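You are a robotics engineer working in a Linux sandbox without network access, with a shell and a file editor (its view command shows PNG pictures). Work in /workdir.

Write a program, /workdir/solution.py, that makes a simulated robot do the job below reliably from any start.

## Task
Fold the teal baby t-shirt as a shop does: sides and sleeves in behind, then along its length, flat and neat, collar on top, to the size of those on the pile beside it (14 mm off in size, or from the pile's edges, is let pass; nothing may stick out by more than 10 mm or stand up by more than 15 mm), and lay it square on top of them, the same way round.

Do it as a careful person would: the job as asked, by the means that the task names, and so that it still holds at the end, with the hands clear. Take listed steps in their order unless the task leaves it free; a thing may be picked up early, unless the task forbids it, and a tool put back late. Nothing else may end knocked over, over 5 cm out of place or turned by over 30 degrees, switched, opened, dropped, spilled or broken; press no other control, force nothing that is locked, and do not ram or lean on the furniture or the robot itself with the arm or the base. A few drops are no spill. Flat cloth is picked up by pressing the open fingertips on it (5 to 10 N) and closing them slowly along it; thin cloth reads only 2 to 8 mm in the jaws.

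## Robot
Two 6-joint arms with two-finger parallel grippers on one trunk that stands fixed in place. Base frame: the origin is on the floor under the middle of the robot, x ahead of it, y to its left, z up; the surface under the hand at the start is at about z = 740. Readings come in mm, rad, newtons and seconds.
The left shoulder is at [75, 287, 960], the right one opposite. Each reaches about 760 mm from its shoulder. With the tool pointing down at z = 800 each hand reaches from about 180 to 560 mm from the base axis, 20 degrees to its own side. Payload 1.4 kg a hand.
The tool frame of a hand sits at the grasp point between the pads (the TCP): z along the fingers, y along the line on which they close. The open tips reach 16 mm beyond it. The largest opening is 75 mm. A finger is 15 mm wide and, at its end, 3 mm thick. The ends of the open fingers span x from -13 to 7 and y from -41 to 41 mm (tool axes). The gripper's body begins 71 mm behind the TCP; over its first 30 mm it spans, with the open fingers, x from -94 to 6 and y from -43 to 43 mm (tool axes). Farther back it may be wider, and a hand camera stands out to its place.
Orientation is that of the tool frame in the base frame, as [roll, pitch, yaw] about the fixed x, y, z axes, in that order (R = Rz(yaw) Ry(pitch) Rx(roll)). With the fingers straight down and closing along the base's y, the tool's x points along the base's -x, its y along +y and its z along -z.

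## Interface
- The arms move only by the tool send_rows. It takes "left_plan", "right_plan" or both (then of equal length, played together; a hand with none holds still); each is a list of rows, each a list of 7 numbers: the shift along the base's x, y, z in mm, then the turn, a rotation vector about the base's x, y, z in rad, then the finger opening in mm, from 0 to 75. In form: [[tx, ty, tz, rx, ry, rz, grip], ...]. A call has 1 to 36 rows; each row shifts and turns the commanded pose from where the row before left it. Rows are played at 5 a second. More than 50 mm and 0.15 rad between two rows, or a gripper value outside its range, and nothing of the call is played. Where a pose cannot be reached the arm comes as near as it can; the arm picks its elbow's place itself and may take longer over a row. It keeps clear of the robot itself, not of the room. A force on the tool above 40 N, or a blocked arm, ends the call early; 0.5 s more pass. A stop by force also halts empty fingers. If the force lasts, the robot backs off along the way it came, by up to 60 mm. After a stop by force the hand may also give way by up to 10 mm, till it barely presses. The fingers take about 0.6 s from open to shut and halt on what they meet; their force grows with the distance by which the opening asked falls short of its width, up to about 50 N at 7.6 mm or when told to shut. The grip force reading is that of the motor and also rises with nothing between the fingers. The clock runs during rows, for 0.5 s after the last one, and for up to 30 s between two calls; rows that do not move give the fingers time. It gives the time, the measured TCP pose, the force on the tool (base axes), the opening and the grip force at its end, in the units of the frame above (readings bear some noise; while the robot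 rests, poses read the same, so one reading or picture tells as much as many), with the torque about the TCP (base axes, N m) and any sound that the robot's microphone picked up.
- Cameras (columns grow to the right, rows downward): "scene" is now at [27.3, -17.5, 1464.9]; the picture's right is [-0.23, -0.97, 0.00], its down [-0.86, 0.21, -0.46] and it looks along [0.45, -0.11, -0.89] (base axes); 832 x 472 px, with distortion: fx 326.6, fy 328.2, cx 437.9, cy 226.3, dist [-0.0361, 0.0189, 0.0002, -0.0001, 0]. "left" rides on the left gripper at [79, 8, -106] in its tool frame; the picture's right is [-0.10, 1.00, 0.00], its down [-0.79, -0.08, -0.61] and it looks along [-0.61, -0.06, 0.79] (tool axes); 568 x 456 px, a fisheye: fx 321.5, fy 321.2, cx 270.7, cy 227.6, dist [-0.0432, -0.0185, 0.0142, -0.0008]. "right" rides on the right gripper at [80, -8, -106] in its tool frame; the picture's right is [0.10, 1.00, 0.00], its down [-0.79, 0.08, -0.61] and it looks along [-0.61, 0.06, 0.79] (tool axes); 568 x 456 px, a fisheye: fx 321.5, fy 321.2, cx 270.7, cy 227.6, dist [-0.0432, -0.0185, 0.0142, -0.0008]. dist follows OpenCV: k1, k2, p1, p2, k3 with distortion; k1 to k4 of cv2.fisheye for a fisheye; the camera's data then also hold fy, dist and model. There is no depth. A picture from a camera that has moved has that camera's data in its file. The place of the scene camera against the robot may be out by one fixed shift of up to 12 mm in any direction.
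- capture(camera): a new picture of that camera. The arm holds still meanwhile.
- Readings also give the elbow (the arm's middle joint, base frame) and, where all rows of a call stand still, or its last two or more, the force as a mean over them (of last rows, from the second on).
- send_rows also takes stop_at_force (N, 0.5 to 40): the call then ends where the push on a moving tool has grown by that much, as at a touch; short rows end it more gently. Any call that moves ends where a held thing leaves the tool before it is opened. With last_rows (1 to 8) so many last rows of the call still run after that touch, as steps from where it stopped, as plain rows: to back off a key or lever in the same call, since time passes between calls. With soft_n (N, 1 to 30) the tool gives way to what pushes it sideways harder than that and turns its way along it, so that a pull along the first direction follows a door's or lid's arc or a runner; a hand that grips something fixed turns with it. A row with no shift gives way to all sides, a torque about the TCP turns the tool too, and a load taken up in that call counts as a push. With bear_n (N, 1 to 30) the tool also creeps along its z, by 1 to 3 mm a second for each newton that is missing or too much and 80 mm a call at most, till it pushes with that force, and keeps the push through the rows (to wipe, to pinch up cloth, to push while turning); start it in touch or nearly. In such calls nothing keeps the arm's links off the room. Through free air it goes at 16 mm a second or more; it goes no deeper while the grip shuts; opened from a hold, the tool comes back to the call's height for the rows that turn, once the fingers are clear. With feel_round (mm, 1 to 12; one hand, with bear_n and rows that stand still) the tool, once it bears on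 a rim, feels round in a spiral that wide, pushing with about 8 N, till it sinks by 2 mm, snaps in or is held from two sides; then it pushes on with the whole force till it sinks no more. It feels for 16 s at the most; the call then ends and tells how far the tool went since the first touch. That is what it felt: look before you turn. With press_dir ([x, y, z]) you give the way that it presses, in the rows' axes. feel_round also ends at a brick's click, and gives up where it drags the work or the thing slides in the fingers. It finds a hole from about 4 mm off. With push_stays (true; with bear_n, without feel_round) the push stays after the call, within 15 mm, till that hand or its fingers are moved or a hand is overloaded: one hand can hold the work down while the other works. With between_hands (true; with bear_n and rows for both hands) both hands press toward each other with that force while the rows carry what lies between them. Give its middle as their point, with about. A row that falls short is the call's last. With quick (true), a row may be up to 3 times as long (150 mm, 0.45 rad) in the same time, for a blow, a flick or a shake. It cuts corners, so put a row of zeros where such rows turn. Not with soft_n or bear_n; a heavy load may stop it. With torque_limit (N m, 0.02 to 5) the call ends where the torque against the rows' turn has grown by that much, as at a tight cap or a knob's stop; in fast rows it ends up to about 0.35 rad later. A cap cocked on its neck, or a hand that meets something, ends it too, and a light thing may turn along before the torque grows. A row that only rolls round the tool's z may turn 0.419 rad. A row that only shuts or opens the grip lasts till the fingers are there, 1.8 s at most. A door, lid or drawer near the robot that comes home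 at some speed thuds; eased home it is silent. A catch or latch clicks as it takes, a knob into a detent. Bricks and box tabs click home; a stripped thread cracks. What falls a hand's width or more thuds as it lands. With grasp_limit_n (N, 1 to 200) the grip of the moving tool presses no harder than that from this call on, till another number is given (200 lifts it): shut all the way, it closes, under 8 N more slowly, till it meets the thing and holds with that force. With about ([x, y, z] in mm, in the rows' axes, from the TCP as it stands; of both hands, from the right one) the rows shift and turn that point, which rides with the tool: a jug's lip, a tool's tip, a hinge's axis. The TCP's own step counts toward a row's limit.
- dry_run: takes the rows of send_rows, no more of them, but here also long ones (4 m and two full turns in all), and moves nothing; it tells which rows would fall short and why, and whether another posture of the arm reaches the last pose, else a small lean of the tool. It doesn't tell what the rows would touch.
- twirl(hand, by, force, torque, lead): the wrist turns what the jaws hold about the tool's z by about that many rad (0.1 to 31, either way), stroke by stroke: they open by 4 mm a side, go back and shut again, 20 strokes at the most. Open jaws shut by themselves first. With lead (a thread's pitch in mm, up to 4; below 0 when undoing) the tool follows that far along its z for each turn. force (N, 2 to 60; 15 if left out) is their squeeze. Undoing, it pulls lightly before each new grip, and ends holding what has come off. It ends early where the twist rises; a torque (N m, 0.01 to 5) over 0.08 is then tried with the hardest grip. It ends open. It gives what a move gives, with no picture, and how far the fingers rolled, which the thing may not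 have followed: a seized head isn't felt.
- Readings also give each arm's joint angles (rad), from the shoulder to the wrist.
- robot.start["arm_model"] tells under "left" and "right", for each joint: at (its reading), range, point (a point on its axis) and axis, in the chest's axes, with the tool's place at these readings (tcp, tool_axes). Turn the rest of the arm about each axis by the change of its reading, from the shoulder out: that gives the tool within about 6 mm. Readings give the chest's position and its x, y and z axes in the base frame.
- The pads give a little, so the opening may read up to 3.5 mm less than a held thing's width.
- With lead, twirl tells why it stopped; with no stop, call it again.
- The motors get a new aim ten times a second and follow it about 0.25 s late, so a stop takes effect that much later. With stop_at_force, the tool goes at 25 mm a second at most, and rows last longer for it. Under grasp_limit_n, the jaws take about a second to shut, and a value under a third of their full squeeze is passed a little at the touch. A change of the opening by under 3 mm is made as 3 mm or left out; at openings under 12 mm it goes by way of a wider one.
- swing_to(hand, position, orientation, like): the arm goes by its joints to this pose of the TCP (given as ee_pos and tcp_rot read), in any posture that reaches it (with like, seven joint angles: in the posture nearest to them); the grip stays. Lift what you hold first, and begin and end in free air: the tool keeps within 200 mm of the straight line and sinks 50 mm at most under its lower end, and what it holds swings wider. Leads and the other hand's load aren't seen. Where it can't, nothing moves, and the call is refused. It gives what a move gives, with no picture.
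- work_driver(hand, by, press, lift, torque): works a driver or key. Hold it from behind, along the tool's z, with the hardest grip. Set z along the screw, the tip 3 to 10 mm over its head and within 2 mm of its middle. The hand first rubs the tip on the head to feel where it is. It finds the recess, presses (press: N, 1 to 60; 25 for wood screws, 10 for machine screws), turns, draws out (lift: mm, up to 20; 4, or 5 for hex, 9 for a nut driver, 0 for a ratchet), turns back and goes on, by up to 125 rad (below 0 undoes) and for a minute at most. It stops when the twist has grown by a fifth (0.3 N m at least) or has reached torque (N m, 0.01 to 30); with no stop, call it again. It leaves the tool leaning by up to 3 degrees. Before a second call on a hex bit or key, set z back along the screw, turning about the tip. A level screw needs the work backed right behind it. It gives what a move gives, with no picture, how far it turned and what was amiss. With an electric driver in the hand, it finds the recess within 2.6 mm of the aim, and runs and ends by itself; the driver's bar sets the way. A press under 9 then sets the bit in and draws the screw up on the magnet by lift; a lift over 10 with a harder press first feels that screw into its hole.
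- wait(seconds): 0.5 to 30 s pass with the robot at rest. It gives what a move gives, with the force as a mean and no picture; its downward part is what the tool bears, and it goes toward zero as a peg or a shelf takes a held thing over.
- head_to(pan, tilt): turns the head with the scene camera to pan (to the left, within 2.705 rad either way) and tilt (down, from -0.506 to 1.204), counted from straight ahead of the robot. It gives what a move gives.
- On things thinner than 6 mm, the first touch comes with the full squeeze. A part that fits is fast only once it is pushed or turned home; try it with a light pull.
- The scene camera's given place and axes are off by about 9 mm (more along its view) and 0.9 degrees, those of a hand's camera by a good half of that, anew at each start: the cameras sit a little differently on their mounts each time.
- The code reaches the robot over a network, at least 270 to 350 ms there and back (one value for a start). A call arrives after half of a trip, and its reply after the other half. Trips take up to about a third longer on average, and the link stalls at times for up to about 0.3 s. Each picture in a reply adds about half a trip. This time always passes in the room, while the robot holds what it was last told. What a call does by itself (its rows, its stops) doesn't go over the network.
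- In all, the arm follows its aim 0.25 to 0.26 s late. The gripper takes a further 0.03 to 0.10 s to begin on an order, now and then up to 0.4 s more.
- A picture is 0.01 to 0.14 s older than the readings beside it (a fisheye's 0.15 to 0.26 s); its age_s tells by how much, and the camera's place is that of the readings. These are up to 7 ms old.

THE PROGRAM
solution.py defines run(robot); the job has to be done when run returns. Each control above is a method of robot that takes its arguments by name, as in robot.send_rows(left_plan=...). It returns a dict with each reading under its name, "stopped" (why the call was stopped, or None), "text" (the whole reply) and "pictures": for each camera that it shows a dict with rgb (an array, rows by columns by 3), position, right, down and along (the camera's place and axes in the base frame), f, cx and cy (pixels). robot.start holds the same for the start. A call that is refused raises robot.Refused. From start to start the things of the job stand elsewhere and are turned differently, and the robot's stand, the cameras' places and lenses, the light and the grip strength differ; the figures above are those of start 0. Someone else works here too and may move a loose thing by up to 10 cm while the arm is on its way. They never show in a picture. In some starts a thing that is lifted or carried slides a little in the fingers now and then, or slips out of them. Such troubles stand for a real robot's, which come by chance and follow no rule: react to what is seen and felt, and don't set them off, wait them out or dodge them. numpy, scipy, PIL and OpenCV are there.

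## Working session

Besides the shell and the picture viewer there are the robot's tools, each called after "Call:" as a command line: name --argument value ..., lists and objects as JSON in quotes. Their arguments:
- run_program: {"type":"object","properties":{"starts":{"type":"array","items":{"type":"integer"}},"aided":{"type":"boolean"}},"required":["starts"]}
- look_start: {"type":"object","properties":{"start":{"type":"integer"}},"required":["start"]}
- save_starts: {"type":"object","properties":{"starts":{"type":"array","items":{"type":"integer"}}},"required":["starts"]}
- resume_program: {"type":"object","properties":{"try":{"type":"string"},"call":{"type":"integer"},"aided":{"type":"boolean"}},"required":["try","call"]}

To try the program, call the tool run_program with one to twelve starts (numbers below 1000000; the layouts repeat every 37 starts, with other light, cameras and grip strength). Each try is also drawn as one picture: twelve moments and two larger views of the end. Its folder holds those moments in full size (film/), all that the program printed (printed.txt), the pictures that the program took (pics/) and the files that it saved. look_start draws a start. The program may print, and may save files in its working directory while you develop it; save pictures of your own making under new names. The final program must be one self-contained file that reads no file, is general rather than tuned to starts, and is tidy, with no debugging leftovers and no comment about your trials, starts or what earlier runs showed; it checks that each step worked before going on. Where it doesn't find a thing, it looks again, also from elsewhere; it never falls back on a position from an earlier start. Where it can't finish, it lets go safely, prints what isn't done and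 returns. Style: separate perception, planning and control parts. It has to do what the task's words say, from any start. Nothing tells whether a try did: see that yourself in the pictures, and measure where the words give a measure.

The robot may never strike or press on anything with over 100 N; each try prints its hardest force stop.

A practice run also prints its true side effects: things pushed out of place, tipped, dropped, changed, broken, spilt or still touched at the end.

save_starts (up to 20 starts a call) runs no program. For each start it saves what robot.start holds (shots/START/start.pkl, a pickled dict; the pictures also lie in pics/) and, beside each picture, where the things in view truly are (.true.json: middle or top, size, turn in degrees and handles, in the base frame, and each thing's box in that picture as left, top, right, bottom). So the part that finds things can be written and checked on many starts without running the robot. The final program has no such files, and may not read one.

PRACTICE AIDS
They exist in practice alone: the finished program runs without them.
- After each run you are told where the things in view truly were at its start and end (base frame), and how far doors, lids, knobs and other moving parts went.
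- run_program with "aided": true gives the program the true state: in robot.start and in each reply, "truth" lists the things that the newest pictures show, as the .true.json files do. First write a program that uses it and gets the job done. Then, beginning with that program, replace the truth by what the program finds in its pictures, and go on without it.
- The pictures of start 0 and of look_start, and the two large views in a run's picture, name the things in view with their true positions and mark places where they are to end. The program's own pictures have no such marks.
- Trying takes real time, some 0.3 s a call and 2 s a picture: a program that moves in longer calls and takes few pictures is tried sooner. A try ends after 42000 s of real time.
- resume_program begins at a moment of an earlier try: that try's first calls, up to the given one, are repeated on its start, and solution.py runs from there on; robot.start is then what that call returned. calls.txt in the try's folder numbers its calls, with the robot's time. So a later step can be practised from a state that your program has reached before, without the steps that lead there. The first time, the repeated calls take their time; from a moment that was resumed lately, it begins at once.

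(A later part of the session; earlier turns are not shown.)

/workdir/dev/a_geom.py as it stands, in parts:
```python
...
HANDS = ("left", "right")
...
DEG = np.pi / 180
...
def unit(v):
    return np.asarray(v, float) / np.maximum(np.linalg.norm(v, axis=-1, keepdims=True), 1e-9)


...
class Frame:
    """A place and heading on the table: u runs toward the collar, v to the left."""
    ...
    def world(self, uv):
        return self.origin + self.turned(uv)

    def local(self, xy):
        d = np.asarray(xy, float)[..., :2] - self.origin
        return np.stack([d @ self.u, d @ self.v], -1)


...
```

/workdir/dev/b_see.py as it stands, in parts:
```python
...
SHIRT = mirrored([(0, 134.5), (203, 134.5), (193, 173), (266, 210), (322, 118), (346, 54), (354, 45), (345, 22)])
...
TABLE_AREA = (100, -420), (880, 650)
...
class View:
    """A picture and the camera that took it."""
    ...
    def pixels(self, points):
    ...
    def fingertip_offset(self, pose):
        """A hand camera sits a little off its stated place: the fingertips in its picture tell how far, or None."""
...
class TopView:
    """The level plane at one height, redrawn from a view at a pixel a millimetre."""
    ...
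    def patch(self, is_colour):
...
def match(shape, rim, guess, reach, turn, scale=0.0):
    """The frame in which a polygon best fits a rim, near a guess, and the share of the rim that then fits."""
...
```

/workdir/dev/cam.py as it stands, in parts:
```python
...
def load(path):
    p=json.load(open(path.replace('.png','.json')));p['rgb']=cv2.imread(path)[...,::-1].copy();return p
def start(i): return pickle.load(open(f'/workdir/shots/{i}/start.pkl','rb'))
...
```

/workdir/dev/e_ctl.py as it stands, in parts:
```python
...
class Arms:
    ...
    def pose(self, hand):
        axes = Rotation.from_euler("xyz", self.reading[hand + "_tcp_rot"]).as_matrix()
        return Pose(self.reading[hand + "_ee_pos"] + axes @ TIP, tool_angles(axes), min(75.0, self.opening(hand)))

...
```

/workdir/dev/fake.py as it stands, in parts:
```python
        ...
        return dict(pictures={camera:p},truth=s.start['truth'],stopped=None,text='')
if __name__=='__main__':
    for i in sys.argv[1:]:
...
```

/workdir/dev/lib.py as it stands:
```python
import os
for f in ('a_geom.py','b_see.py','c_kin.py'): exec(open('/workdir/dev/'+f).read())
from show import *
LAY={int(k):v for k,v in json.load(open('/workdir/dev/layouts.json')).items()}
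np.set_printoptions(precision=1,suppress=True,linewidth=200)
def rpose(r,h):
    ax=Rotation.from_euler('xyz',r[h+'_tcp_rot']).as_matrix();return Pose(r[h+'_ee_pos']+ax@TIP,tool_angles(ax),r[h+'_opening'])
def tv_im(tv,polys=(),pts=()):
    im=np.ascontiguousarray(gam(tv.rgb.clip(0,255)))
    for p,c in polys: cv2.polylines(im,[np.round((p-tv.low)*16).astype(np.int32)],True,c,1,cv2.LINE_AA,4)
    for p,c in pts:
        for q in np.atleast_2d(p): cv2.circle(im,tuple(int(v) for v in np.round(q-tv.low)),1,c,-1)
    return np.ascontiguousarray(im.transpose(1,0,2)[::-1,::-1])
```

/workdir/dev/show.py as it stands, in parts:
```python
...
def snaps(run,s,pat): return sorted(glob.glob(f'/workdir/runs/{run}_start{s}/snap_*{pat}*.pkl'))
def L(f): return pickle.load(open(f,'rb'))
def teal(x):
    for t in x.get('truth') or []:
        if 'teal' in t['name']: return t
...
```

```bash
cd /workdir/dev; ls ../runs | tail -12; ls ../runs/028_start30; cat > t.py <<'E'
from lib import *
f=snaps('028',30,'c03_left')[0];x=L(f)
print({k:v for k,v in x['pic'].items() if k!='rgb'})
print(x['reading'])
for t in x['truth']: print(t)
st=pickle.load(open('/workdir/shots/30/start.pkl','rb'))
import pprint
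pprint.pprint(st['arm_model'],width=200)
E
python3 t.py; cat ../runs/028_start6/log.txt | cut -c1-200 | head -40
```

```text
027_start8
027_start9
028_start11
028_start14
028_start16
028_start24
028_start30
028_start35
028_start5
028_start6
028_start8
028_start9
calls.txt
film
film.png
log.txt
pics
printed.txt
snap_01_start_scene.pkl
snap_02_c00_left.pkl
snap_03_c01_left.pkl
snap_04_c02_left.pkl
snap_05_c03_left.pkl
snap_06_c04_left.pkl
snap_07_c05_left.pkl
snap_08_c06_left.pkl
snap_09_c07_left.pkl
snap_10_c08_left.pkl
snap_11_c09_left.pkl
snap_12_c10_left.pkl
snap_13_c11_left.pkl
snap_14_c12_left.pkl
snap_15_c13_left.pkl
snap_16_c00_right.pkl
snap_17_c01_right.pkl
snap_18_c02_right.pkl
snap_19_c03_right.pkl
snap_20_c04_right.pkl
snap_21_c05_right.pkl
snap_22_c06_right.pkl
snap_23_c07_right.pkl
snap_24_c08_right.pkl
snap_25_c09_right.pkl
snap_26_c10_right.pkl
snap_27_c11_right.pkl
snap_28_c12_right.pkl
snap_29_c13_right.pkl
solution.py
{'position': array([578.8, 357.1, 960.4]), 'right': array([ 1. , -0.1,  0.1]), 'down': array([-0.1, -0.8,  0.6]), 'along': array([ 0. , -0.6, -0.8]), 'f': 321.5, 'cx': 270.7, 'cy': 227.6, 'fy': 321.2, 'dist': array([-0., -0.,  0., -0.]), 'model': 'fisheye', 'age_s': 0.192}
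{'stopped': None, 'time_s': 20.1, 'left_ee_pos': [583.3, 275.0, 855.1], 'left_tcp_rot': [3.026, 0.03, 1.569], 'left_force': [7.6, -0.3, 0.2], 'left_mean force': [7.9, -0.92, -0.03], 'left_ft_torque': [-0.02, 0.06, 0.02], 'left_opening': 60.1, 'left_gripper_force': 0.1, 'left_joint angles': [0.126, 1.035, 0.0, 0.773, 1.215, 1.555, -1.443], 'left_elbow': [304.8, 268.9, 1094.9], 'right_ee_pos': [207.8, -235.0, 990.2], 'right_tcp_rot': [3.138, 0.068, 3.136], 'right_force': [0.8, 0.9, 0.9], 'right_mean force': [0.4, 1.18, 0.18], 'right_ft_torque': [0.07, -0.04, -0.07], 'right_opening': 40.0, 'right_gripper_force': 0.1, 'right_joint angles': [0.342, -0.326, 0.0, 2.047, 1.354, 1.59, 0.346], 'right_elbow': [-1.0, -322.2, 1210.1], "left joints allow a turn about the tool's z of": [0.524, -0.349], 'chest position': [0.0, 0.0, 960.0], 'chest axes': [[1.0, 0.0, 0.0], [0.0, 1.0, 0.0], [0.0, 0.0, 1.0]], 'head pan, tilt': [0.199, 1.051]}
{'name': 'teal baby t-shirt', 'centre': [522.0, 39.0, 742.0], 'corners': [[594.0, -176.0, 743.0], [624.0, 241.0, 743.0], [350.0, 186.0, 745.0], [330.0, -82.0, 742.0]], 'top_z': 749.0, 'own_corners': [[330.0, -82.0, 742.0], [350.0, 186.0, 745.0], [624.0, 241.0, 743.0], [594.0, -176.0, 743.0]], 'lies_open': 1.0, 'neck': [682.0, 27.0, 742.0]}
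{'name': 'folded yellow baby t-shirt', 'centre': [549.0, 410.0, 770.0], 'size': [163.0, 178.0, 20.0], 'yaw': -95.0, 'tilt': 0, 'foot_top_z': [760.0, 780.0]}
{'name': 'folded white baby t-shirt', 'centre': [546.0, 409.0, 750.0], 'size': [163.0, 178.0, 20.0], 'yaw': -98.0, 'tilt': 0, 'foot_top_z': [738.0, 762.0]}
{'name': 'larder left door', 'centre': [448.0, -425.0, 998.0], 'handles': [[405.0, -545.0, 1050.0]], 'moves': 'turns', 'axis': [0.0, 0.0, -1.0], 'pivot': [441.0, -274.0, 0.0], 'now': 0.0, 'shut_open': [0.0, 98.0]}
{'left': {'at': [0.35151, 0.3372, 0.0, 1.53659, 1.26589, 1.56783, 0.3461],
          'axis': [[0.0, 0.0, -1.0], [0.3443, 0.9388, 0.0], [0.0, 0.0, 0.0], [0.3443, 0.9388, 0.0], [0.3443, 0.9388, 0.0], [0.9388, -0.3443, 0.002], [-0.0009, 0.0034, 1.0]],
          'point': [[60.0, 300.0, -40.9], [78.8, 293.1, 0.0], [78.8, 293.1, 0.0], [160.8, 263.0, 249.1], [397.1, 176.3, 233.3], [434.4, 162.7, 159.4], [397.3, 176.2, 124.0]],
          'range': [[-2.58309, 3.01942], [-1.53589, 2.05949], [0.0, 0.0], [0.03491, 3.05433], [-1.53589, 1.53589], [0.03491, 3.10669], [-2.05949, 2.05949]],
          'slides': [False, False, False, False, False, False, False],
          'tcp': [353.4, 176.0, -7.0],
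          'tool_axes': [[-1.0, 0.0054, -0.0009], [0.0054, 1.0, -0.0034], [0.0009, -0.0034, -1.0]]},
 'right': {'at': [0.56828, 0.32323, 0.0, 1.55596, 1.26781, 1.57586, 0.56217],
           'axis': [[0.0, 0.0, 1.0], [-0.5382, 0.8428, 0.0], [0.0, 0.0, 0.0], [-0.5382, 0.8428, 0.0], [-0.5382, 0.8428, 0.0], [-0.8428, -0.5382, 0.0055], [-0.0019, -0.0072, -1.0]],
           'point': [[60.0, -300.0, -40.9], [76.8, -289.2, 0.0], [76.8, -289.2, 0.0], [147.5, -244.1, 250.3], [359.6, -108.7, 233.1], [392.6, -87.6, 158.9], [359.2, -109.1, 123.8]],
           'range': [[-2.58309, 3.01942], [-1.53589, 2.05949], [0.0, 0.0], [0.03491, 3.05433], [-1.53589, 1.53589], [0.03491, 3.10669], [-2.05949, 2.05949]],
           'slides': [False, False, False, False, False, False, False],
           'tcp': [315.0, -110.4, -7.1],
           'tool_axes': [[-1.0, -0.0062, 0.0019], [-0.0062, 1.0, -0.0072], [-0.0019, -0.0072, -1.0]]}}
 t3.5 w9 n7 |l tip [264 419 966] err [-0.6 -1.1 1.1] r[0 0 0] F [-2 -1 1] op 40.0 |r tip [ 207 -233 974] err [ 1.9 1.8 -0.7] r[ 0 -0 -0] F [3 2 2] op 40.0 
   TRUE start [[424, 41, 742], 749, [584, 39, 742]] pile [418, 396, 32]
 t8.1 w25 n12 |l tip [254 97 851] err [-0.8 1.3 0.7] r[ 0 -0 -0] F [-3 3 0] op 60.0 
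 t11.6 w38 n9 |l tip [283 205 830] err [-1.5 -1.3 0.3] r[0 0 1] F [ 2 -2 1] op 60.0 
 t15.8 w53 n13 |l tip [285 -75 830] err [-0.3 -0.5 -0.2] r[-0 -0 -0] F [-4 5 0] op 60.0 
 t21.4 w70 n20 |l tip [456 269 840] err [-2  2.4 0.3] r[0 0 0] F [-2 -0 -1] op 60.0 
 t27.1 w89 n21 |l tip [447 198 831] err [-0.6 1.3 0.8] r[ 0 0 -0] F [ 2 -1 1] op 60.0 
 t31.1 w104 n12 |l tip [370 35 860] err [ 0.6 -1  0.3] r[-0 0 -0] F [-7 4 -2] op 60.0 
 t34.8 w116 n11 |l tip [369 107 820] err [ 0.1 0.6 -0 ] r[1 0 0] F [2 0 2] op 60.0 
 t39.7 w133 n16 |l tip [370 -4 830] err [ 1.3 -0.3 0.2] r[-0 -0 -0] F [-5 6 -0] op 60.0 
 t44.4 w148 n16 |l tip [478 99 831] err [-0.4 2.2 0.5] r[ 0 0 -0] F [-7 1 0] op 60.0 
 t48.7 w162 n13 |l tip [315 166 829] err [ 0.8 -0.2 -0.6] r[-0 -0 0] F [-1 1 -1] op 60.0 
 t53.6 w178 n17 |l tip [390 -95 841] err [ 0.3 -1.2 1 ] r[-0 -0 -0] F [-4 6 -1] op 60.0 
 t56.8 w190 n9 |l tip [256 96 850] err [1.4 0.2 0 ] r[-0 -0 0] F [ 4 -4 -1] op 60.0 
 t61.1 w203 n14 |l tip [ 266 -135 842] err [ 0.5 -0.7 1.7] r[-0 0 -0] F [-2 6 -0] op 60.0 
 t64.5 w215 n10 |l tip [295 35 809] err [-0.1 -0.7 -0.7] r[0 0 0] F [ 2 -3 -0] op 60.0 
 t68.6 w228 n12 |l tip [265 421 962] err [ 0.3 1.2 -2.7] r[ 0 -0 -0] F [-4 -4 -3] op 40.0 
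   SPARE -18 rFurn 0/19 c13
skip right 0
   SPARE -27 rFurn 1/23 c13
skip right 1
   SPARE -18 rFurn 0/15 c13
skip right 2
   SPARE -31 rFurn 1/27 c13
skip right 3
   SPARE -32 rFurn 1/26 c13
skip right 4
   SPARE -18 rFurn 0/15 c13
skip right 5
   SPARE -18 rFurn 0/16 c13
skip right 6
   SPARE -27 rFurn 1/23 c13
skip right 7
   SPARE -24 rFurn 1/21 c13
skip right 8
   SPARE -31 rFurn 1/26 c13
skip right 9
   SPARE -19 rFurn 1/21 c13
skip right 10
   SPARE -18 rFurn 0/19 c13
```

```bash
cd /workdir/dev; cat > cal.py <<'E'
from lib import *
from scipy.spatial import cKDTree
def depth_map(shape,pad=120):
    low=np.floor(shape.min(0))-pad
    S=4
    inside=np.zeros(((np.ptp(shape,axis=0)+2*pad)*S).astype(int)[::-1],np.uint8)
    cv2.fillPoly(inside,[np.round((shape-low)*S*16).astype(np.int32)],1,shift=4)
    d=(cv2.distanceTransform(1-inside,cv2.DIST_L2,5)-cv2.distanceTransform(inside,cv2.DIST_L2,5))/S
    d=cv2.GaussianBlur(d.astype(float),(0,0),2)
    return lambda p: map_coordinates(d,((p-low)*S).T[::-1],order=1,mode='nearest')
def true_frame(t):
    c=np.array(t['own_corners'])[:,:2]
    m=np.array([(0,-134.5),(0,134.5),(266,210),(266,-210)])
    n=np.array(t['neck'][:2])
    def r(x):
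        F=Frame(x[:2],x[2]);return np.concatenate([(F.world(m)-c).ravel()])
    x=least_squares(r,[*c[:2].mean(0),0]).x
    return Frame(x[:2],x[2]),r(x)
def load(s):
    x=L(snaps('028',s,'start_scene')[0]);t=teal(x);F,res=true_frame(t)
    # outline from the scene camera, mapped to truth by a homography-free similarity
    v=View(x['pic']);p=TopView(v,*TABLE_AREA,2).patch(is_teal)
    out=dict(F=F,res=res,scene=(v,p),pics={h:[] for h in HANDS},truth=x['truth'])
    for h in HANDS:
        for f in snaps('028',s,'c*_'+h):
            x=L(f);v=View(x['pic']);pose=rpose(x['reading'],h)
            c=F.world([170,0])
            p=TopView(v,c-330,c+330,2).patch(is_teal)
            rays=unit(np.c_[p.points,np.full(len(p.points),742.)]-v.place)
            px=v.pixels(v.place+rays*100)
            ok=(px[:,0]>6)&(px[:,0]<561)&(px[:,1]>6)&(px[:,1]<449)
            out['pics'][h].append(dict(name=f[-16:-4].split('_')[-2],place=v.place,axes=v.axes,rays=rays[ok],normals=p.normals[ok],points=p.points[ok],pose=pose,q=np.array(x['reading'][h+'_joint angles']),force=x['reading'][h+'_force'],off=v.fingertip_offset(pose),f=f))
    out['scene']=(out['scene'][0].place,out['scene'][1].points,out['scene'][1].normals)
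    return out
if __name__=='__main__':
    D={s:load(s) for s in (5,6,8,9,11,14,16,24,30,35)}
    pickle.dump(D,open('cal.pkl','wb'))
    for s in D:
        print(s,D[s]['res'],[len(p['rays']) for p in D[s]['pics']['left']])
        for h in HANDS: print('   ',h,np.array([p['off'] for p in D[s]['pics'][h] if p['off'] is not None]).reshape(-1,2).T.tolist() and np.array([p['off'] for p in D[s]['pics'][h] if p['off'] is not None]).T)
E
time python3 cal.py
```

```text
5 [ 1.9 -0.3  1.5  0.2 -1.6  1.2 -1.9 -1.1] [497, 460, 505, 410, 498, 878, 938, 819, 877, 947, 553, 490, 519, 601]
    left [[ 0.5  0.   0.9  0.   1.4  0.   1.8 -0.5  0.9  0.5  0.9  0.5  1.4  0.5]
 [ 3.2  4.1  4.1  5.   3.2 -6.8  3.6 -0.5  2.7  4.1  3.6  3.6  4.1  2.7]]
    right [[-1.4 -1.4 -3.2 -2.3 -1.8 -2.7 -2.7 -2.3 -1.8 -3.2 -2.7 -1.8 -2.3]
 [-2.7 -1.4 -2.3 -0.5 -2.3 -3.2 -1.8 -2.7 -1.4 -1.8 -1.4 -2.3 -2.3]]
6 [ 2.   0.5  2.1 -0.5 -2.1  1.  -1.9 -1. ] [701, 692, 804, 492, 495, 873, 928, 783, 766, 835, 564, 708, 594, 902]
    left [[ 4.1  5.   4.5  5.4  4.5  5.9  4.1  4.5  5.4  4.1  5.   2.7]
 [-4.1 -3.6 -4.1 -3.6 -4.5 -4.5 -4.5 -4.5 -5.4 -3.6 -4.1 -3.2]]
    right []
8 [ 1.9  0.1  1.6  0.1 -1.8  0.9 -1.7 -1.1] [658, 595, 670, 471, 405, 882, 793, 721, 791, 862, 611, 587, 634, 888]
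    left [[  3.2   3.6   3.2   4.1   3.2   2.3   4.5   3.2   3.2   4.1   3.2   2.7   2.7]
 [ -0.9  -0.5  -0.9  -0.5  -0.5 -11.8  -0.9  -1.4  -1.8  -0.9  -0.5  -0.9   0. ]]
    right [[  1.4   1.4   0.9   2.7   1.4   0.5   1.4   0.9   0.9   0.5   0.9   0.5]
 [-10.4  -9.9 -10.4  -6.8 -10.8 -10.8 -11.3  -9.  -10.8 -10.8 -10.4 -10.4]]
9 [ 2.   0.3  1.9  0.4 -2.2  0.5 -1.7 -1.1] [869, 674, 772, 398, 425, 831, 847, 800, 799, 915, 562, 881, 608, 839]
    left [[ 3.2  3.2  3.6  4.1  2.7  0.5  4.5  2.7  3.2  4.5  3.2  4.1  2.7]
 [-0.5  0.   0.5  0.5  1.4 -5.  -1.4 -0.9 -0.5  0.9 -0.5  0.5 -0.5]]
    right [[ 0.5  0.   0.   0.   0.5  4.1  0.   0.5 -0.5  2.7]
 [-4.5 -5.9 -5.  -5.9 -5.9 -9.9 -5.  -5.  -5.9 -4.1]]
11 [ 1.9  0.   1.9 -0.3 -1.8  1.4 -2.  -1.2] [854, 754, 799, 542, 434, 850, 773, 767, 718, 784, 490, 849, 630, 672]
    left [[ 0.9  0.9  1.4  0.9  0.5  0.9  2.3  1.4  1.4  1.8  1.8  0.   0.5]
 [ 5.9  5.9  6.8  5.4  6.8  5.4  6.3  5.9  5.   5.4  5.9 -7.7  8.2]]
    right [[  1.8   1.4   1.4   1.4   7.2   1.4   1.8   1.4]
 [ -5.9  -5.4  -5.4  -5.  -11.7  -6.3  -5.4  -5.9]]
14 [ 2.   0.7  1.5 -0.3 -1.6  0.8 -1.8 -1.1] [456, 288, 728, 466, 471, 887, 898, 837, 766, 775, 519, 459, 428, 557]
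    left [[ -3.2  -0.9  -2.7  -1.8  -5.   -2.7  -1.8  -3.2  -2.3  -1.4  -1.8  -2.7  -3.2  -5. ]
 [  2.7   4.1   2.7   2.3   2.3   1.4   1.4   0.9   0.9   1.8   1.4   2.3   2.7 -11.8]]
    right [[ 2.3  8.1  1.8  2.3  0.5  2.3  1.8  2.3  7.7]
 [-1.4 -6.8 -1.4 -1.8 -6.3 -1.8 -1.4 -1.4 -5.9]]
16 [ 1.9  0.2  2.1 -0.3 -1.8  0.7 -2.1 -0.6] [593, 621, 654, 438, 472, 835, 879, 790, 721, 826, 551, 587, 588, 791]
    left [[ -1.8  -1.8  -1.4  -1.8  -1.8  -0.5  -1.4  -0.9  -1.8  -1.4  -2.7]
 [ -0.9   0.5   0.    0.9  -0.9  -0.9   0.    0.   -0.5  -0.5 -11.8]]
    right [[-6.3 -6.3 -6.3 -5.9 -6.3 -5.9 -6.8 -6.8 -6.8 -5.9 -6.8 -4.5]
 [ 2.7  2.3  2.3  2.3  1.8  1.8  1.8  2.3  1.8  2.7  1.8  1.8]]
24 [ 2.5 -0.2  1.9 -0.1 -1.9  1.  -2.4 -0.7] [553, 566, 618, 562, 524, 938, 843, 857, 670, 854, 562, 539, 543, 728]
    left [[ 0.5  0.   0.9 -0.5  0.9  0.   0.9 -0.5  1.8  0.5  1.4  0.5  0.9]
 [-8.6 -8.6 -7.7 -9.5 -8.6 -8.1 -8.1 -8.1 -9.9 -8.6 -6.3 -8.6 -7.7]]
    right [[-1.8 -1.8  4.1 -2.3 -2.3 -1.8 -1.8 -2.3]
 [-7.7 -7.2  0.  -8.1 -8.1 -7.7 -8.1 -7.7]]
30 [ 2.1 -0.3  1.6  0.  -1.6  1.1 -2.1 -0.8] [553, 559, 547, 472, 614, 847, 841, 851, 721, 782, 538, 541, 563, 797]
    left [[ 2.3  3.2  2.7  2.3  4.1  2.3  3.6  1.8  3.6  3.2  3.2  2.3  2.7  1.4]
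 [-5.4 -5.4 -4.1 -4.5 -3.2 -5.  -5.  -6.3 -4.1 -7.2 -5.4 -5.  -4.1 -4.5]]
    right [[-0.9 -0.9 -0.9 -1.4 -0.5 -1.8 -1.8 -0.9 -0.5 -2.3 -0.9 -0.5 -0.9 -0.9]
 [ 3.6  3.6  3.6  4.1  4.1  3.2  3.2  4.1  4.1  4.1  5.   3.6  4.5  2.7]]
35 [ 1.6  0.   2.1 -0.1 -1.9  1.  -1.7 -0.9] [932, 690, 869, 476, 436, 878, 809, 825, 771, 761, 514, 910, 744, 738]
    left [[ -1.4  -0.5   0.5  -0.9  -0.5   0.9  -0.9   0.   -0.9   0.5  -0.9   0. ]
 [ -9.1 -10.   -8.2  -8.6  -9.5  -8.6  -9.5  -9.5 -10.4 -10.   -9.1  -7.3]]
    right [[ -2.7  -3.2  -3.2  -3.2  -2.7   2.7  -3.2  -2.3  -2.3]
 [ -4.1  -3.2  -4.1  -3.6  -4.1 -10.4  -4.1  -3.6  -4.1]]
real	0m21.466s
user	0m17.808s
sys	0m5.284s
```

```bash
cd /workdir/dev; cat > cal2.py <<'E'
from cal import *
D=pickle.load(open('cal.pkl','rb'))
dm=depth_map(SHIRT)
def hit(place,rays,z=742.): return place[:2]+rays[:,:2]*((z-place[2])/rays[:,2:])
def fit(p,F):
    g=match(SHIRT,(p['points'],p['normals']),F,60,0.15,0.15)
    sel=slice(None,None,2);rays=p['rays'][sel]
    rng=np.linalg.norm(np.c_[p['points'][sel],np.full(len(rays),742)]-p['place'],axis=1)
    w=1/(0.5+(rng/300)**2*.7)
    # initial targets from the 2D match
    piv=g.frame.local(p['points'][sel]).mean(0)
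    tgt=F.world(piv+(g.frame.local(p['points'][sel])-piv)*g.scale)
    def pts(x): return hit(p['place']+x[:3],Rotation.from_rotvec(x[3:]*DEG).apply(rays))
    x=least_squares(lambda x:np.append((pts(x)-tgt).ravel()/10,x/[10,10,10,2,2,2]),np.zeros(6)).x
    for fs in (5,1.):
        R=least_squares(lambda x:np.append(dm(F.local(pts(x)))*w,x/[30,30,30,5,5,5]),x,loss='cauchy',f_scale=fs);x=R.x
    d=dm(F.local(pts(x)))
    rot=Rotation.from_rotvec(x[3:]*DEG)
    tip=p['place']+x[:3]+rot.apply(p['pose'].tip-p['place'])-p['pose'].tip
    return x,tip,np.median(abs(d)),(abs(d)<2.5).mean(),F.local(pts(x)),w
if __name__=='__main__':
  for s in D:
    for h in HANDS:
        for p in D[s]['pics'][h]:
            p['x'],p['tip'],p['med'],p['share'],p['loc'],p['w']=fit(p,D[s]['F'])
            if s in (30,8): print(s,h[0],p['name'],'tip',p['tip'],'rot',p['x'][3:],'med %.1f %.2f'%(p['med'],p['share']),p['q'][[0,1,3,4,5,6]])
  pickle.dump(D,open('cal2.pkl','wb'))
E
time python3 cal2.py
```

```text
8 l c00 tip [ 2.9 -2.  -1.1] rot [ 2.  -1.7  2.3] med 0.3 0.93 [0.7 0.3 1.9 1.  1.5 0.5]
8 l c01 tip [ 3.9  1.4 -7.8] rot [-0.9 -1.9  1.8] med 0.4 0.90 [ 0.4  0.2  2.2  0.8  1.6 -0.4]
8 l c02 tip [ 3.2  2.8 -7.4] rot [ 0.8 -1.5  2.2] med 0.3 0.96 [0.8 0.8 1.3 1.1 1.4 1.2]
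8 l c03 tip [ 10.6 -10.2 -11.7] rot [0.8 0.8 0.3] med 0.5 0.94 [ 0.2  0.6  1.6  1.   1.6 -1.4]
8 l c04 tip [  2.    2.9 -20.7] rot [ 0.1 -7.4  1.7] med 0.6 0.93 [0.2 1.1 0.8 1.5 1.7 0.4]
8 l c05 tip [ 6.2  4.2 -7.8] rot [ 0.1 -0.9  1.8] med 0.6 0.78 [0.5 0.9 1.  1.5 1.4 0.5]
8 l c06 tip [ 5.9  0.6 -6.4] rot [0.2 0.5 1.7] med 0.6 0.72 [0.1 0.5 2.  0.5 0.8 0.2]
8 l c07 tip [ 7.7  4.3 -4.2] rot [-1.2 -1.9  2. ] med 1.2 0.72 [0.9 1.  1.  1.3 2.1 0.7]
8 l c08 tip [ 5.6 -6.7 -4.6] rot [ 2.4 -0.3  2.9] med 0.9 0.79 [ 0.3  1.   1.   1.1  1.3 -0.1]
8 l c09 tip [ 8.   0.  -8.4] rot [ 0.8 -1.1  1.7] med 0.5 0.90 [ 0.4  0.8  1.5  1.5  1.3 -1.2]
8 l c10 tip [  7.2   1.1 -11.4] rot [ 1.1 -1.5  2.8] med 1.0 0.79 [0.8 1.1 0.7 1.3 1.6 0.6]
8 l c11 tip [ 2.6 -0.9 -2.6] rot [ 1.5 -1.6  2.1] med 0.3 1.00 [0.7 0.3 1.9 0.9 1.5 0.5]
8 l c12 tip [  1.5   3.2 -13.2] rot [ 1.5 -2.   2.4] med 0.4 0.93 [1.  0.8 1.2 1.1 1.6 1.8]
8 l c13 tip [ 3.5  3.3 -5.7] rot [ 0.3 -1.3  2.1] med 0.4 0.87 [0.7 0.5 1.8 0.8 1.6 0.7]
8 r c00 tip [-9.4  9.1 -4.9] rot [ 2.  -3.8 -1.7] med 0.4 0.92 [0.8 0.5 1.6 1.  1.5 0.7]
8 r c01 tip [-7.9  5.5 -6.9] rot [ 1.9 -4.3 -1.6] med 0.4 0.91 [ 0.7  0.4  1.9  0.8  1.6 -0.1]
8 r c02 tip [-9.1 13.6  2.2] rot [ 2.1 -2.4 -1.7] med 0.3 0.91 [1.  1.1 0.7 1.3 1.4 1.3]
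8 r c03 tip [  4.2   8.6 -13.1] rot [-0.  -2.3  0.3] med 0.2 0.96 [ 0.5  0.9  1.1  1.3  1.9 -1.1]
8 r c04 tip [ -2.4   8.4 -16. ] rot [ 2.  -6.2 -0.9] med 0.8 0.91 [0.5 0.9 1.  1.2 1.8 0.5]
8 r c05 tip [-7.1  7.9 -3.7] rot [ 1.5 -3.  -1.3] med 0.7 0.77 [0.7 1.  0.8 1.3 1.3 0.7]
8 r c06 tip [-6.6  8.1  2.6] rot [ 0.8 -2.5 -2. ] med 0.6 0.76 [0.5 0.5 2.1 0.1 1.1 0.7]
8 r c07 tip [-8.4 11.7 -2.1] rot [ 2.7 -3.  -1.8] med 0.8 0.71 [0.9 1.1 0.8 1.2 1.7 0.8]
8 r c08 tip [-15.6  21.4   0.2] rot [-2.7 -5.4 -4.5] med 0.7 0.81 [0.5 1.1 0.8 1.1 1.3 0.2]
8 r c09 tip [-2.4 -1.9 -9.8] rot [ 0.4 -4.2 -1. ] med 0.4 0.93 [ 0.6  0.9  1.2  1.5  1.2 -1. ]
8 r c10 tip [ -5.4  16.8 -11.3] rot [ 1.2 -4.3 -2.9] med 0.7 0.97 [0.9 1.1 0.7 0.9 1.5 0.8]
8 r c11 tip [-9.9  9.9 -5.5] rot [ 1.9 -3.9 -1.6] med 0.3 0.91 [0.9 0.6 1.6 1.1 1.5 0.7]
8 r c12 tip [-7.8 19.6 -4.1] rot [ 1.2 -3.  -2.2] med 0.4 0.93 [1.1 1.1 0.7 1.2 1.5 1.9]
8 r c13 tip [-10.6  11.7  -4.1] rot [ 2.1 -3.4 -1.6] med 0.3 0.84 [0.9 0.8 1.3 1.  1.6 0.9]
30 l c00 tip [-0.2 -1.3 -2.4] rot [-0.  -2.7 -0.9] med 0.3 1.00 [0.5 0.6 1.5 1.1 1.5 0.3]
30 l c01 tip [ 2.2  2.3 -6.4] rot [-1.2 -2.6 -1.2] med 0.3 0.89 [ 0.3  0.5  1.7  0.9  1.6 -0.5]
30 l c02 tip [ -1.2  -2.2 -10.1] rot [ 0.1 -3.4 -0.9] med 0.2 1.00 [0.7 1.1 0.8 1.4 1.4 1. ]
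30 l c03 tip [ 4.8 -1.3 -3.7] rot [-0.8 -2.3 -2. ] med 0.7 0.92 [ 0.1  1.   0.8  1.2  1.6 -1.4]
30 l c04 tip [  0.3  -3.7 -12.9] rot [ 0.1 -5.5 -1.2] med 1.0 0.89 [-0.   1.1  0.8  1.1  1.1  0.5]
30 l c05 tip [ 2.  -1.2 -5.4] rot [ 0.2 -2.2 -1. ] med 0.7 0.75 [0.4 1.  0.8 1.3 1.4 0.5]
30 l c06 tip [-1.5  1.2 -3.5] rot [ 0.5 -3.  -0.6] med 0.6 0.70 [0.1 0.9 1.3 0.8 0.8 0.1]
30 l c07 tip [ 2.1  0.1 -4.2] rot [-0.4 -1.8 -1.2] med 0.9 0.69 [0.7 1.  0.8 1.2 1.8 0.5]
30 l c08 tip [ 2.2  0.8 -9.3] rot [-0.2 -4.3 -0.6] med 1.4 0.75 [0.2 1.1 0.8 0.8 1.  0.2]
30 l c09 tip [ 7.5  2.  -7.9] rot [-0.7 -2.5 -1.1] med 0.4 0.96 [ 0.2  0.9  1.1  1.5  1.2 -1.2]
30 l c10 tip [  6.4  -5.9 -17.9] rot [ 1.  -4.4 -0.1] med 0.8 0.91 [0.7 1.1 0.7 0.9 1.5 0.5]
30 l c11 tip [-0.6 -1.4 -2.7] rot [ 0.  -2.6 -0.9] med 0.3 1.00 [0.5 0.6 1.5 1.1 1.5 0.3]
30 l c12 tip [ -2.5  -2.9 -13.1] rot [ 0.5 -3.3 -0.9] med 0.4 0.92 [0.9 0.9 0.9 1.3 1.6 1.6]
30 l c13 tip [-0.4  0.  -5. ] rot [-0.  -2.5 -0.9] med 0.3 0.88 [0.6 0.8 1.4 1.  1.6 0.6]
30 r c00 tip [ 3.1 16.2 -5.9] rot [ 3.1 -8.1  0.6] med 0.4 0.88 [0.7 0.9 1.  1.3 1.5 0.6]
30 r c01 tip [ 4.2 19.7 -1.8] rot [ 2.2 -8.2  0.5] med 0.3 0.83 [ 0.6  0.6  1.6  1.   1.6 -0.2]
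30 r c02 tip [-4.4 15.6  8.9] rot [ 3.1 -6.5 -0.4] med 0.6 0.70 [0.8 1.1 0.7 1.  1.4 1.3]
30 r c03 tip [-0.2 22.4 -3.6] rot [ 0.7 -5.4  2.1] med 0.3 0.97 [ 0.5  1.2  0.7  1.3  2.2 -1. ]
30 r c04 tip [ 7.   8.4 -7.6] rot [  0.6 -10.7  -0.2] med 0.9 0.86 [0.4 1.1 0.7 1.1 1.7 0.5]
30 r c05 tip [ 1.3 11.1  6.5] rot [ 1.9 -7.3 -0.4] med 1.2 0.73 [0.6 1.  0.7 1.1 1.4 0.8]
30 r c06 tip [ 5.1  8.6 -1.5] rot [ 0.8 -7.9 -0.3] med 0.8 0.74 [0.4 1.  1.1 0.8 1.  0.4]
30 r c07 tip [ 9.3 27.5  0.1] rot [ 1.6 -9.3 -2.1] med 0.7 0.91 [0.8 1.1 0.8 0.9 1.8 0.7]
30 r c08 tip [ 2.2 19.9 11.2] rot [-1.4 -7.7 -2.5] med 1.0 0.79 [0.4 1.1 0.8 0.7 1.3 0.4]
30 r c09 tip [ 1.5 16.4 -8. ] rot [ 1.9 -8.2  0.7] med 0.4 0.82 [ 0.5  1.   0.9  1.5  1.2 -0.9]
30 r c10 tip [ 4.7 17.1  6.7] rot [ 2.4 -8.8 -2.3] med 0.9 0.86 [0.8 1.1 0.8 0.5 1.6 0.8]
30 r c11 tip [ 1.8 18.2 -5.7] rot [ 2.9 -7.7  0.9] med 0.3 0.91 [0.7 0.9 1.1 1.3 1.5 0.6]
30 r c12 tip [ 19.8  10.4 -42. ] rot [-4.3  0.7 -3.4] med 0.5 0.64 [1.  1.1 0.7 0.9 1.6 1.8]
30 r c13 tip [-1.1 16.4  0.3] rot [ 3.3 -7.4  0.5] med 0.3 0.88 [0.8 1.1 0.8 1.2 1.6 0.8]
real	0m32.814s
user	0m29.427s
sys	0m3.555s
```

```bash
cd /workdir/dev; cat > cal3.py <<'E'
from cal2 import *
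import sys
D=pickle.load(open('cal2.pkl','rb'))
J=[0,1,3,4,5,6]
def chain(model,q):
    R=np.eye(3);t=np.zeros(3);A=[];P=[]
    for k,j in enumerate(J):
        a=R@np.array(model['axis'][j]);p=R@np.array(model['point'][j])+t
        A.append(a);P.append(p+[0,0,960])
        r=Rotation.from_rotvec(unit(a)*(q[j]-model['at'][j])).as_matrix()
        R=r@R;t=r@(t-p)+p
    return np.array(A),np.array(P),R@np.array(model['tcp'])+t+[0,0,960]
def torques(A,P,pose):
    # rough masses: upper arm, forearm, wrist, hand
    cs=[(P[1]+P[2])/2,(P[2]+P[3])/2,(P[3]+P[4])/2,pose.tcp+pose.axes@[-30,0,-100]]
    ms=[1.4,1.0,0.4,0.9];first=[1,2,3,5]
    return np.array([sum(m*9.81e-3*A[j]@np.cross(c-P[j],[0,0,-1]) for c,m,f in zip(cs,ms,first) if f>=j) for j in range(6)])
for s in D:
    M=pickle.load(open(f'/workdir/shots/{s}/start.pkl','rb'))['arm_model']
    for h in HANDS:
        for p in D[s]['pics'][h]:
            p['A'],p['P'],tcp=chain(M[h],p['q']);p['fk']=tcp-p['pose'].tcp;p['tau']=torques(p['A'],p['P'],p['pose'])
def true_pose(p,dq):
    R=np.eye(3);t=np.zeros(3)
    rs=Rotation.from_rotvec(unit(p['A'])*dq[:,None]).as_matrix()
    for r,c in zip(rs[::-1],p['P'][::-1]): R=r@R;t=r@(t-c)+c
    return R,t
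def camera(p,x,dq):
    R,t=true_pose(p,dq)
    ax=p['axes']
    place=R@(p['place']+x[6:9]@ax)+t
    rot=R@Rotation.from_rotvec(x[9:12]@ax*DEG).as_matrix()
    return place,rot,R@p['pose'].tip+t-p['pose'].tip
def joint_fit(pics,F,sag,dm=dm,x0=None,step=3):
    offs=np.array([p['off'] for p in pics if p['off'] is not None]);off=np.median(offs,0)
    def dq(p,x): return (x[:6]+sag(p,x[12:]))*DEG
    n=sag(None,None)
    sig=np.r_[[3]*6,[4]*3,[.6]*3,[2]*n]
    def mount(x): 
        d=pics[0]['axes']@(pics[0]['pose'].tip-pics[0]['place'])
        return ((x[6:9]+np.cross(x[9:12]*DEG,d))[:2]-d[:2]/d[2]*x[8]-off)/0.7
    def r0(x):
        out=[x/sig,mount(x)]
        for p in pics:
            pl,rot,_=camera(p,x,dq(p,x));out.append((hit(pl,p['rays'][::2][::12]@rot.T)-F.world(p['loc'][::12])).ravel()/8)
        return np.concatenate(out)
    def res(x,p):
        pl,rot,_=camera(p,x,dq(p,x));return dm(F.local(hit(pl,p['rays'][::2][::step]@rot.T)))
    def r1(x): return np.concatenate([x/sig,mount(x)]+[res(x,p)*p['w'][::step]*.5 for p in pics])
    x=least_squares(r0,np.zeros(12+n),loss='soft_l1').x if x0 is None else np.r_[x0[:12],np.zeros(n)]
    x=least_squares(r1,x,loss='cauchy',f_scale=1.,max_nfev=30).x
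    return x,[np.median(abs(res(x,p))) for p in pics],np.array([camera(p,x,dq(p,x))[2] for p in pics])
def none(p,y): return 0 if p is None else np.zeros(6)
def grav(p,y): return 3 if p is None else np.r_[0,y[:3]*p['tau'][1:4]*[.2,.2,1],0,0]
def grav5(p,y): return 6 if p is None else np.r_[0,y[:5]*p['tau'][1:6]*[.2,.2,1,1,1],0]+np.r_[0,0,0,y[5]*np.tanh(p['tau'][3]*10),0,0]
if __name__=='__main__':
  print(np.array([p['fk'] for p in D[30]['pics']['left']]).T)
  print(np.array([p['tau'] for p in D[30]['pics']['left']]).T)
  for s in D:
    for h in HANDS:
        pics=D[s]['pics'][h]
        if not pics: continue
        x0=None
        print(s,h[0],'free',np.array([p['med'] for p in pics]))
        for name,sag in (('none',none),('grav',grav)):
            x,med,tips=joint_fit(pics,D[s]['F'],sag,x0=x0);x0=x
            print('    ',name,np.array(med),'dq',x[:6],'m',x[6:12],x[12:])
E
time python3 cal3.py
```

```text
[[ 0.1 -0.2  0.3 -0.1 -0.2 -0.  -0.   0.2  0.2 -0.1 -0.   0.2  0.1  1. ]
 [ 0.3 -0.3  0.3  0.1 -0.7  0.1  0.5  0.2  0.4 -0.1  0.   0.1  0.3  0.4]
 [ 0.4 -0.1  0.3  0.5 -0.7  0.   0.1  0.1 -0.2  0.   0.2 -0.2  0.1  0.4]]
[[ 0.   0.   0.   0.   0.   0.   0.   0.   0.   0.   0.   0.   0.   0. ]
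 [ 8.4  7.8 11.1 11.4 11.6 11.1 10.4 11.4 11.9 10.2 11.7  8.3 10.9  9.6]
 [ 4.1  4.   4.4  4.7  4.6  4.6  4.2  4.6  4.9  3.9  5.   4.1  4.5  4.2]
 [-0.1 -0.  -0.1  0.2  0.2  0.1  0.1  0.2  0.5 -0.4  0.5 -0.2  0.1 -0. ]
 [ 0.1 -0.1  0.2 -0.1  0.3  0.1  0.4 -0.1  0.3  0.1  0.1  0.1  0.1  0.1]
 [ 0.   0.   0.   0.  -0.1 -0.  -0.1  0.  -0.1 -0.1 -0.  -0.  -0.   0. ]]
5 l free [0.2 0.5 0.3 0.6 0.8 0.7 0.6 0.7 1.2 0.5 0.6 0.2 0.4 0.3]
     none [0.5 1.  2.6 2.8 3.7 1.6 2.1 1.2 1.8 5.  3.3 0.4 1.5 1.3] dq [ 1.1  1.3 -1.9  1.9  3.3 -3.5] m [-0.9  3.2 13.8 -0.   0.   0.1] []
     grav [0.8 0.9 1.5 3.  3.1 1.5 1.6 1.  3.3 1.6 1.7 0.9 1.2 0.6] dq [ 1.  -0.   3.1  2.   3.2 -4. ] m [ 0.6  2.9 15.8  0.2 -0.1 -0.1] [ 0.5 -5.7  3. ]
5 r free [0.2 0.3 0.3 0.4 0.9 0.9 0.7 1.4 1.5 0.3 0.8 0.2 0.2 0.4]
     none [1.1 1.7 1.2 1.1 3.5 1.6 2.  2.1 2.5 0.8 1.7 0.5 1.  0.8] dq [-0.2  0.8 -0.1 -0.4  0.6  3.2] m [-1.2 -1.2 -1.  -0.7 -0.5 -0.1] []
     grav [1.1 1.5 1.2 0.9 3.4 1.6 1.3 2.3 2.4 0.8 2.  0.4 1.  0.8] dq [-0.1 -0.5  1.1 -0.7  0.7  3.3] m [-1.1 -1.3 -0.3 -0.7 -0.5 -0.1] [ 0.4 -0.8  0.2]
6 l free [0.3 0.4 0.3 0.9 0.6 0.6 0.5 0.8 0.8 0.4 0.9 0.3 0.3 0.3]
     none [0.6 0.7 1.5 1.3 2.2 1.7 1.1 1.5 1.7 5.  4.4 0.6 1.1 0.9] dq [ 1.6  0.2  0.3 -1.   4.2 -1.6] m [ 2.4 -2.4  2.4 -0.5  0.3  0.4] []
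     grav [0.6 1.  1.9 2.7 2.4 1.2 1.4 1.4 1.6 1.9 1.6 0.6 1.5 1. ] dq [ 1.5  0.4  0.3 -0.3  4.2 -1.9] m [ 4.1 -5.1  3.4 -0.5 -0.   0.2] [-0.1 -0.8  1.5]
8 l free [0.3 0.4 0.3 0.5 0.6 0.6 0.6 1.2 0.9 0.5 1.  0.3 0.4 0.4]
     none [0.6 0.9 0.9 1.7 3.  0.9 2.3 1.3 2.1 4.8 2.5 0.5 0.4 0.9] dq [-0.3  0.1  0.6 -1.2  0.1  1.6] m [ 1.8 -2.9  2.8 -0.8  0.7  0. ] []
     grav [0.6 1.1 0.9 2.4 2.8 0.9 1.6 1.3 1.9 1.7 1.5 0.6 0.9 0.6] dq [-0.3 -1.1  1.4 -1.   0.3  1.7] m [ 2.3 -2.5  4.3 -0.4  0.4  0. ] [ 0.4 -0.7  1.5]
8 r free [0.4 0.4 0.3 0.2 0.8 0.7 0.6 0.8 0.7 0.4 0.7 0.3 0.4 0.3]
     none [1.4 2.8 1.5 5.7 2.  1.8 3.5 1.5 1.9 1.5 1.6 1.2 2.1 1.2] dq [ 1.   0.1  0.6 -3.3  0.8  1.8] m [  1.6 -11.   -8.6  -1.   -0.3   0.1] []
     grav [1.4 2.6 1.7 2.  2.  1.7 1.9 1.7 1.7 0.6 2.2 1.3 1.6 1.7] dq [ 1.2 -3.   2.7 -4.7  1.1  2.3] m [ 2.  -8.6 -6.1 -0.4 -0.3 -0.2] [0.8 0.2 0.2]
9 l free [0.4 0.3 0.4 0.5 0.4 0.9 0.5 0.9 0.9 0.4 1.  0.4 0.4 0.5]
     none [0.8 0.4 0.9 2.  2.3 1.2 3.8 1.5 3.1 3.5 2.1 0.6 0.5 0.7] dq [ 0.1  0.5  0.7 -1.4  1.5  2.6] m [ 2.8  1.7 -1.7 -0.8  0.4 -0.4] []
     grav [1.  0.6 0.9 2.  2.1 0.9 1.3 1.  2.7 2.8 1.9 0.9 0.5 0.9] dq [ 0.3 -1.4  0.8 -1.5  1.9  3.2] m [ 2.9  1.8  1.6 -0.3  0.1 -0.1] [0.5 0.9 1. ]
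9 r free [0.3 0.3 0.2 0.3 0.6 0.6 0.4 0.6 1.  0.3 0.6 0.3 0.3 0.5]
     none [0.8 1.3 0.7 2.4 3.3 1.4 2.8 0.9 2.6 2.1 1.4 1.1 0.5 1.2] dq [ 0.3  0.9  0.1 -1.   2.   3.8] m [ 1.2 -1.6 -5.5 -0.6 -0.3 -0.4] []
     grav [0.7 1.1 0.7 2.1 3.2 1.3 2.2 0.8 2.3 1.4 1.6 0.9 1.2 1.1] dq [ 0.4 -0.6 -0.1 -1.1  2.3  4.1] m [ 1.6 -2.  -3.3 -0.4 -0.1 -0.6] [0.4 1.2 0.6]
11 l free [0.3 0.3 0.3 0.6 0.7 0.3 0.4 0.8 0.8 0.4 0.6 0.3 0.2 0.5]
     none [0.8 1.4 1.4 1.3 1.9 0.7 1.9 1.5 1.2 2.5 2.  1.1 1.5 0.8] dq [ 0.2  0.4  0.6 -2.   1.1  2.9] m [ 1.2  3.7  2.7 -0.6  0.1 -0.2] []
     grav [0.8 1.3 1.4 1.3 2.  0.7 0.9 1.2 1.6 2.2 1.4 1.1 1.  0.6] dq [ 0.4 -1.2  1.  -2.3  1.6  3.4] m [ 1.3  5.   4.1 -0.2 -0.1 -0.1] [0.5 0.6 0.7]
11 r free [0.3 0.3 0.3 0.4 0.6 0.4 0.8 0.4 1.3 0.4 0.5 0.3 0.3 0.5]
     none [0.9 1.7 0.8 2.4 2.7 0.9 2.7 0.6 1.2 3.3 2.6 0.9 0.7 1.5] dq [ 0.7  0.5  0.6 -2.2  1.4 -1.2] m [ 1.5  1.3 -9.2 -0.3  0.4 -0.1] []
     grav [0.7 1.7 0.9 1.1 2.4 0.6 1.2 0.9 1.7 1.8 1.5 0.7 0.8 1.5] dq [ 0.7 -0.3 -0.5 -1.9  1.7 -1.1] m [ 1.7  0.  -7.  -0.2  0.7 -0.1] [0.2 1.4 0.7]
14 l free [0.2 0.7 0.3 1.  0.7 0.4 0.4 0.6 1.  0.5 0.6 0.2 0.4 0.2]
     none [0.9 3.3 1.5 2.1 6.6 1.9 2.5 1.4 3.5 5.7 1.8 1.6 3.1 1.3] dq [-0.9  1.5 -1.7  2.5  0.5  0.5] m [-3.3  4.5  3.6 -0.1  0.5  0.2] []
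     grav [1.3 3.  1.6 2.7 6.  1.4 1.6 1.8 2.4 4.9 1.4 2.3 2.  1.5] dq [-1.   1.8 -1.1  2.9  0.4  0.4] m [-2.4  2.5  4.7 -0.2  0.2  0.1] [-0.1 -1.2  0.7]
14 r free [0.3 0.2 0.3 0.3 0.7 0.4 0.6 0.6 1.3 0.5 0.5 0.3 0.5 0.4]
     none [1.2 1.8 2.  2.1 7.9 1.4 4.3 1.5 2.4 8.3 3.2 1.  1.8 2.2] dq [-0.8  0.9 -0.9  2.9  0.3 -2.2] m [ 3.  12.4 -0.1  1.1 -0.2 -0.6] []
     grav [0.9 0.9 2.5 3.7 8.4 1.4 5.  1.6 1.5 1.7 1.  1.1 2.  0.9] dq [-0.7  1.5 -0.4  5.   0.5 -2.9] m [ 1.5  6.5  3.9  0.9 -0.1  0.1] [-0.1 -3.   3. ]
16 l free [0.2 0.4 0.2 0.7 0.9 0.7 0.5 0.7 0.7 0.5 0.6 0.2 0.3 0.3]
     none [0.9 0.9 2.2 5.5 6.9 2.3 6.7 1.2 2.4 4.3 5.8 0.9 1.8 1.3] dq [-0.   0.8 -0.4  1.7  2.1 -1.3] m [-1.8  4.1  5.7 -0.1  0.1  0. ] []
     grav [2.  1.3 2.4 7.1 4.8 1.5 2.8 2.  1.6 1.4 2.6 2.6 1.8 1.5] dq [-0.2  1.2  0.8  4.4  2.1 -1.1] m [-1.4 -2.  11.4 -0.1 -0.4  0. ] [-0.1 -4.4  3.7]
16 r free [0.2 0.2 0.2 0.3 1.  0.7 0.6 1.1 1.5 0.4 0.8 0.2 0.3 0.3]
     none [1.8 1.  1.1 1.2 5.8 2.2 4.2 1.5 2.5 1.  1.5 0.9 1.9 1.1] dq [-1.6  1.4 -0.3  1.3 -1.5  0.1] m [-7.4  5.   5.   0.4 -0.3  0.1] []
     grav [1.8 1.3 1.4 1.7 5.9 2.1 3.4 1.5 2.6 1.1 1.3 1.  1.6 1.2] dq [-1.6  0.1  1.4  1.5 -1.5  0.1] m [-6.5  3.5  6.8  0.3 -0.4  0.1] [ 0.5 -1.9  0.7]
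24 l free [0.2 0.4 0.2 0.5 0.7 0.5 0.5 0.7 1.2 0.3 0.6 0.2 0.4 0.3]
     none [0.9 1.3 1.7 0.5 2.3 0.8 2.8 0.8 1.6 2.6 2.6 0.4 0.4 0.9] dq [ 0.   0.5 -0.1 -0.6  0.1 -0.7] m [ 0.3 -4.6 -3.1 -0.2 -0.2  0.3] []
     grav [0.6 0.5 1.4 1.4 2.6 0.8 1.6 1.2 1.5 1.  1.6 0.5 0.9 0.5] dq [-0.1 -0.6  1.3 -0.5  0.1 -0.7] m [ 0.4 -4.3 -1.5  0.1 -0.3  0.3] [ 0.3 -1.4  1.4]
24 r free [0.2 0.3 0.3 0.4 0.8 0.7 0.7 0.7 1.6 0.4 0.6 0.2 0.3 0.3]
     none [2.  3.  2.7 3.3 5.4 1.9 2.4 1.5 3.  3.6 2.9 1.6 1.7 1.2] dq [-1.   2.  -2.4  2.9  0.1 -1.1] m [-0.4 -2.6 -4.7 -0.7 -0.6 -0. ] []
     grav [2.4 2.5 2.4 2.7 4.3 1.8 2.9 1.9 3.6 2.2 1.5 1.5 1.3 1.4] dq [-1.   1.5 -1.2  3.   0.4 -1.1] m [-1.6 -5.7 -3.8 -0.7 -0.1  0. ] [ 0.1 -1.5  1.3]
30 l free [0.3 0.3 0.2 0.7 1.  0.7 0.6 0.9 1.4 0.4 0.8 0.3 0.4 0.3]
     none [1.  1.3 0.8 1.2 2.  0.9 1.4 1.4 1.8 1.6 2.1 0.5 1.  1.1] dq [-0.1  0.1  0.6 -2.  -0.2 -1.3] m [ 1.7 -6.7 -1.7 -1.   0.2  0.3] []
     grav [0.7 0.7 0.8 1.1 2.  1.  2.  1.6 1.8 1.2 2.2 0.4 1.1 0.8] dq [-0.1 -2.   3.7 -2.6 -0.2 -1.2] m [ 1.6 -6.3 -0.3 -0.9  0.2  0.3] [ 0.6 -2.4  1. ]
30 r free [0.4 0.3 0.6 0.3 0.9 1.2 0.8 0.7 1.  0.4 0.9 0.3 0.5 0.3]
     none [1.8 3.5 2.2 5.4 3.5 3.  1.7 6.4 2.6 4.9 7.3 3.  3.4 2.6] dq [ 1.7 -2.1  4.2 -7.7  1.2 -0.3] m [-2.  -6.8 -4.8 -2.5 -0.5 -0.3] []
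     grav [2.  4.7 2.1 4.  2.8 4.2 2.2 3.2 2.6 3.6 4.  3.1 3.4 2.4] dq [ 1.8 -6.5 11.6 -8.5  1.2 -0.6] m [-1.3 -6.8 -3.  -2.5 -0.8 -0.2] [ 1.7 -6.7  1. ]
35 l free [0.3 0.3 0.4 0.4 0.7 0.5 0.9 0.7 0.9 0.5 0.6 0.3 0.4 0.7]
     none [0.8 0.7 1.4 2.3 3.9 1.1 2.3 1.3 2.7 2.9 1.7 0.8 1.1 0.9] dq [-0.8  1.  -0.1 -0.2 -0.3  2. ] m [ -0.7  -1.8 -11.   -0.7  -0.2   0.5] []
     grav [0.8 0.8 1.1 2.2 3.5 1.  1.3 1.1 2.6 2.8 1.4 1.  0.8 0.9] dq [-0.7  0.2 -0.6 -0.3  0.1  1.9] m [-1.2 -1.4 -9.3 -0.4 -0.3  0.2] [0.1 1.3 0.9]
35 r free [0.3 0.3 0.4 0.4 0.7 0.6 0.6 0.6 1.  0.5 0.6 0.3 0.4 0.6]
     none [1.  1.2 1.7 2.9 8.6 1.1 7.1 1.  4.2 3.1 2.  1.1 1.  1.7] dq [-1.5  0.7  0.3  0.1 -0.9 -2.4] m [-1.9  3.7 -4.8 -0.6 -0.3 -0.1] []
     grav [1.6 1.5 1.9 3.4 7.3 1.3 2.9 0.8 2.6 2.  1.  1.3 1.  1.7] dq [-1.4 -0.2 -0.8  2.1 -0.5 -2. ] m [-2.3 -0.5  2.4 -0.4  0.2 -0.2] [0.2 0.1 2.1]
real	0m18.600s
user	0m34.310s
sys	0m0.368s
```

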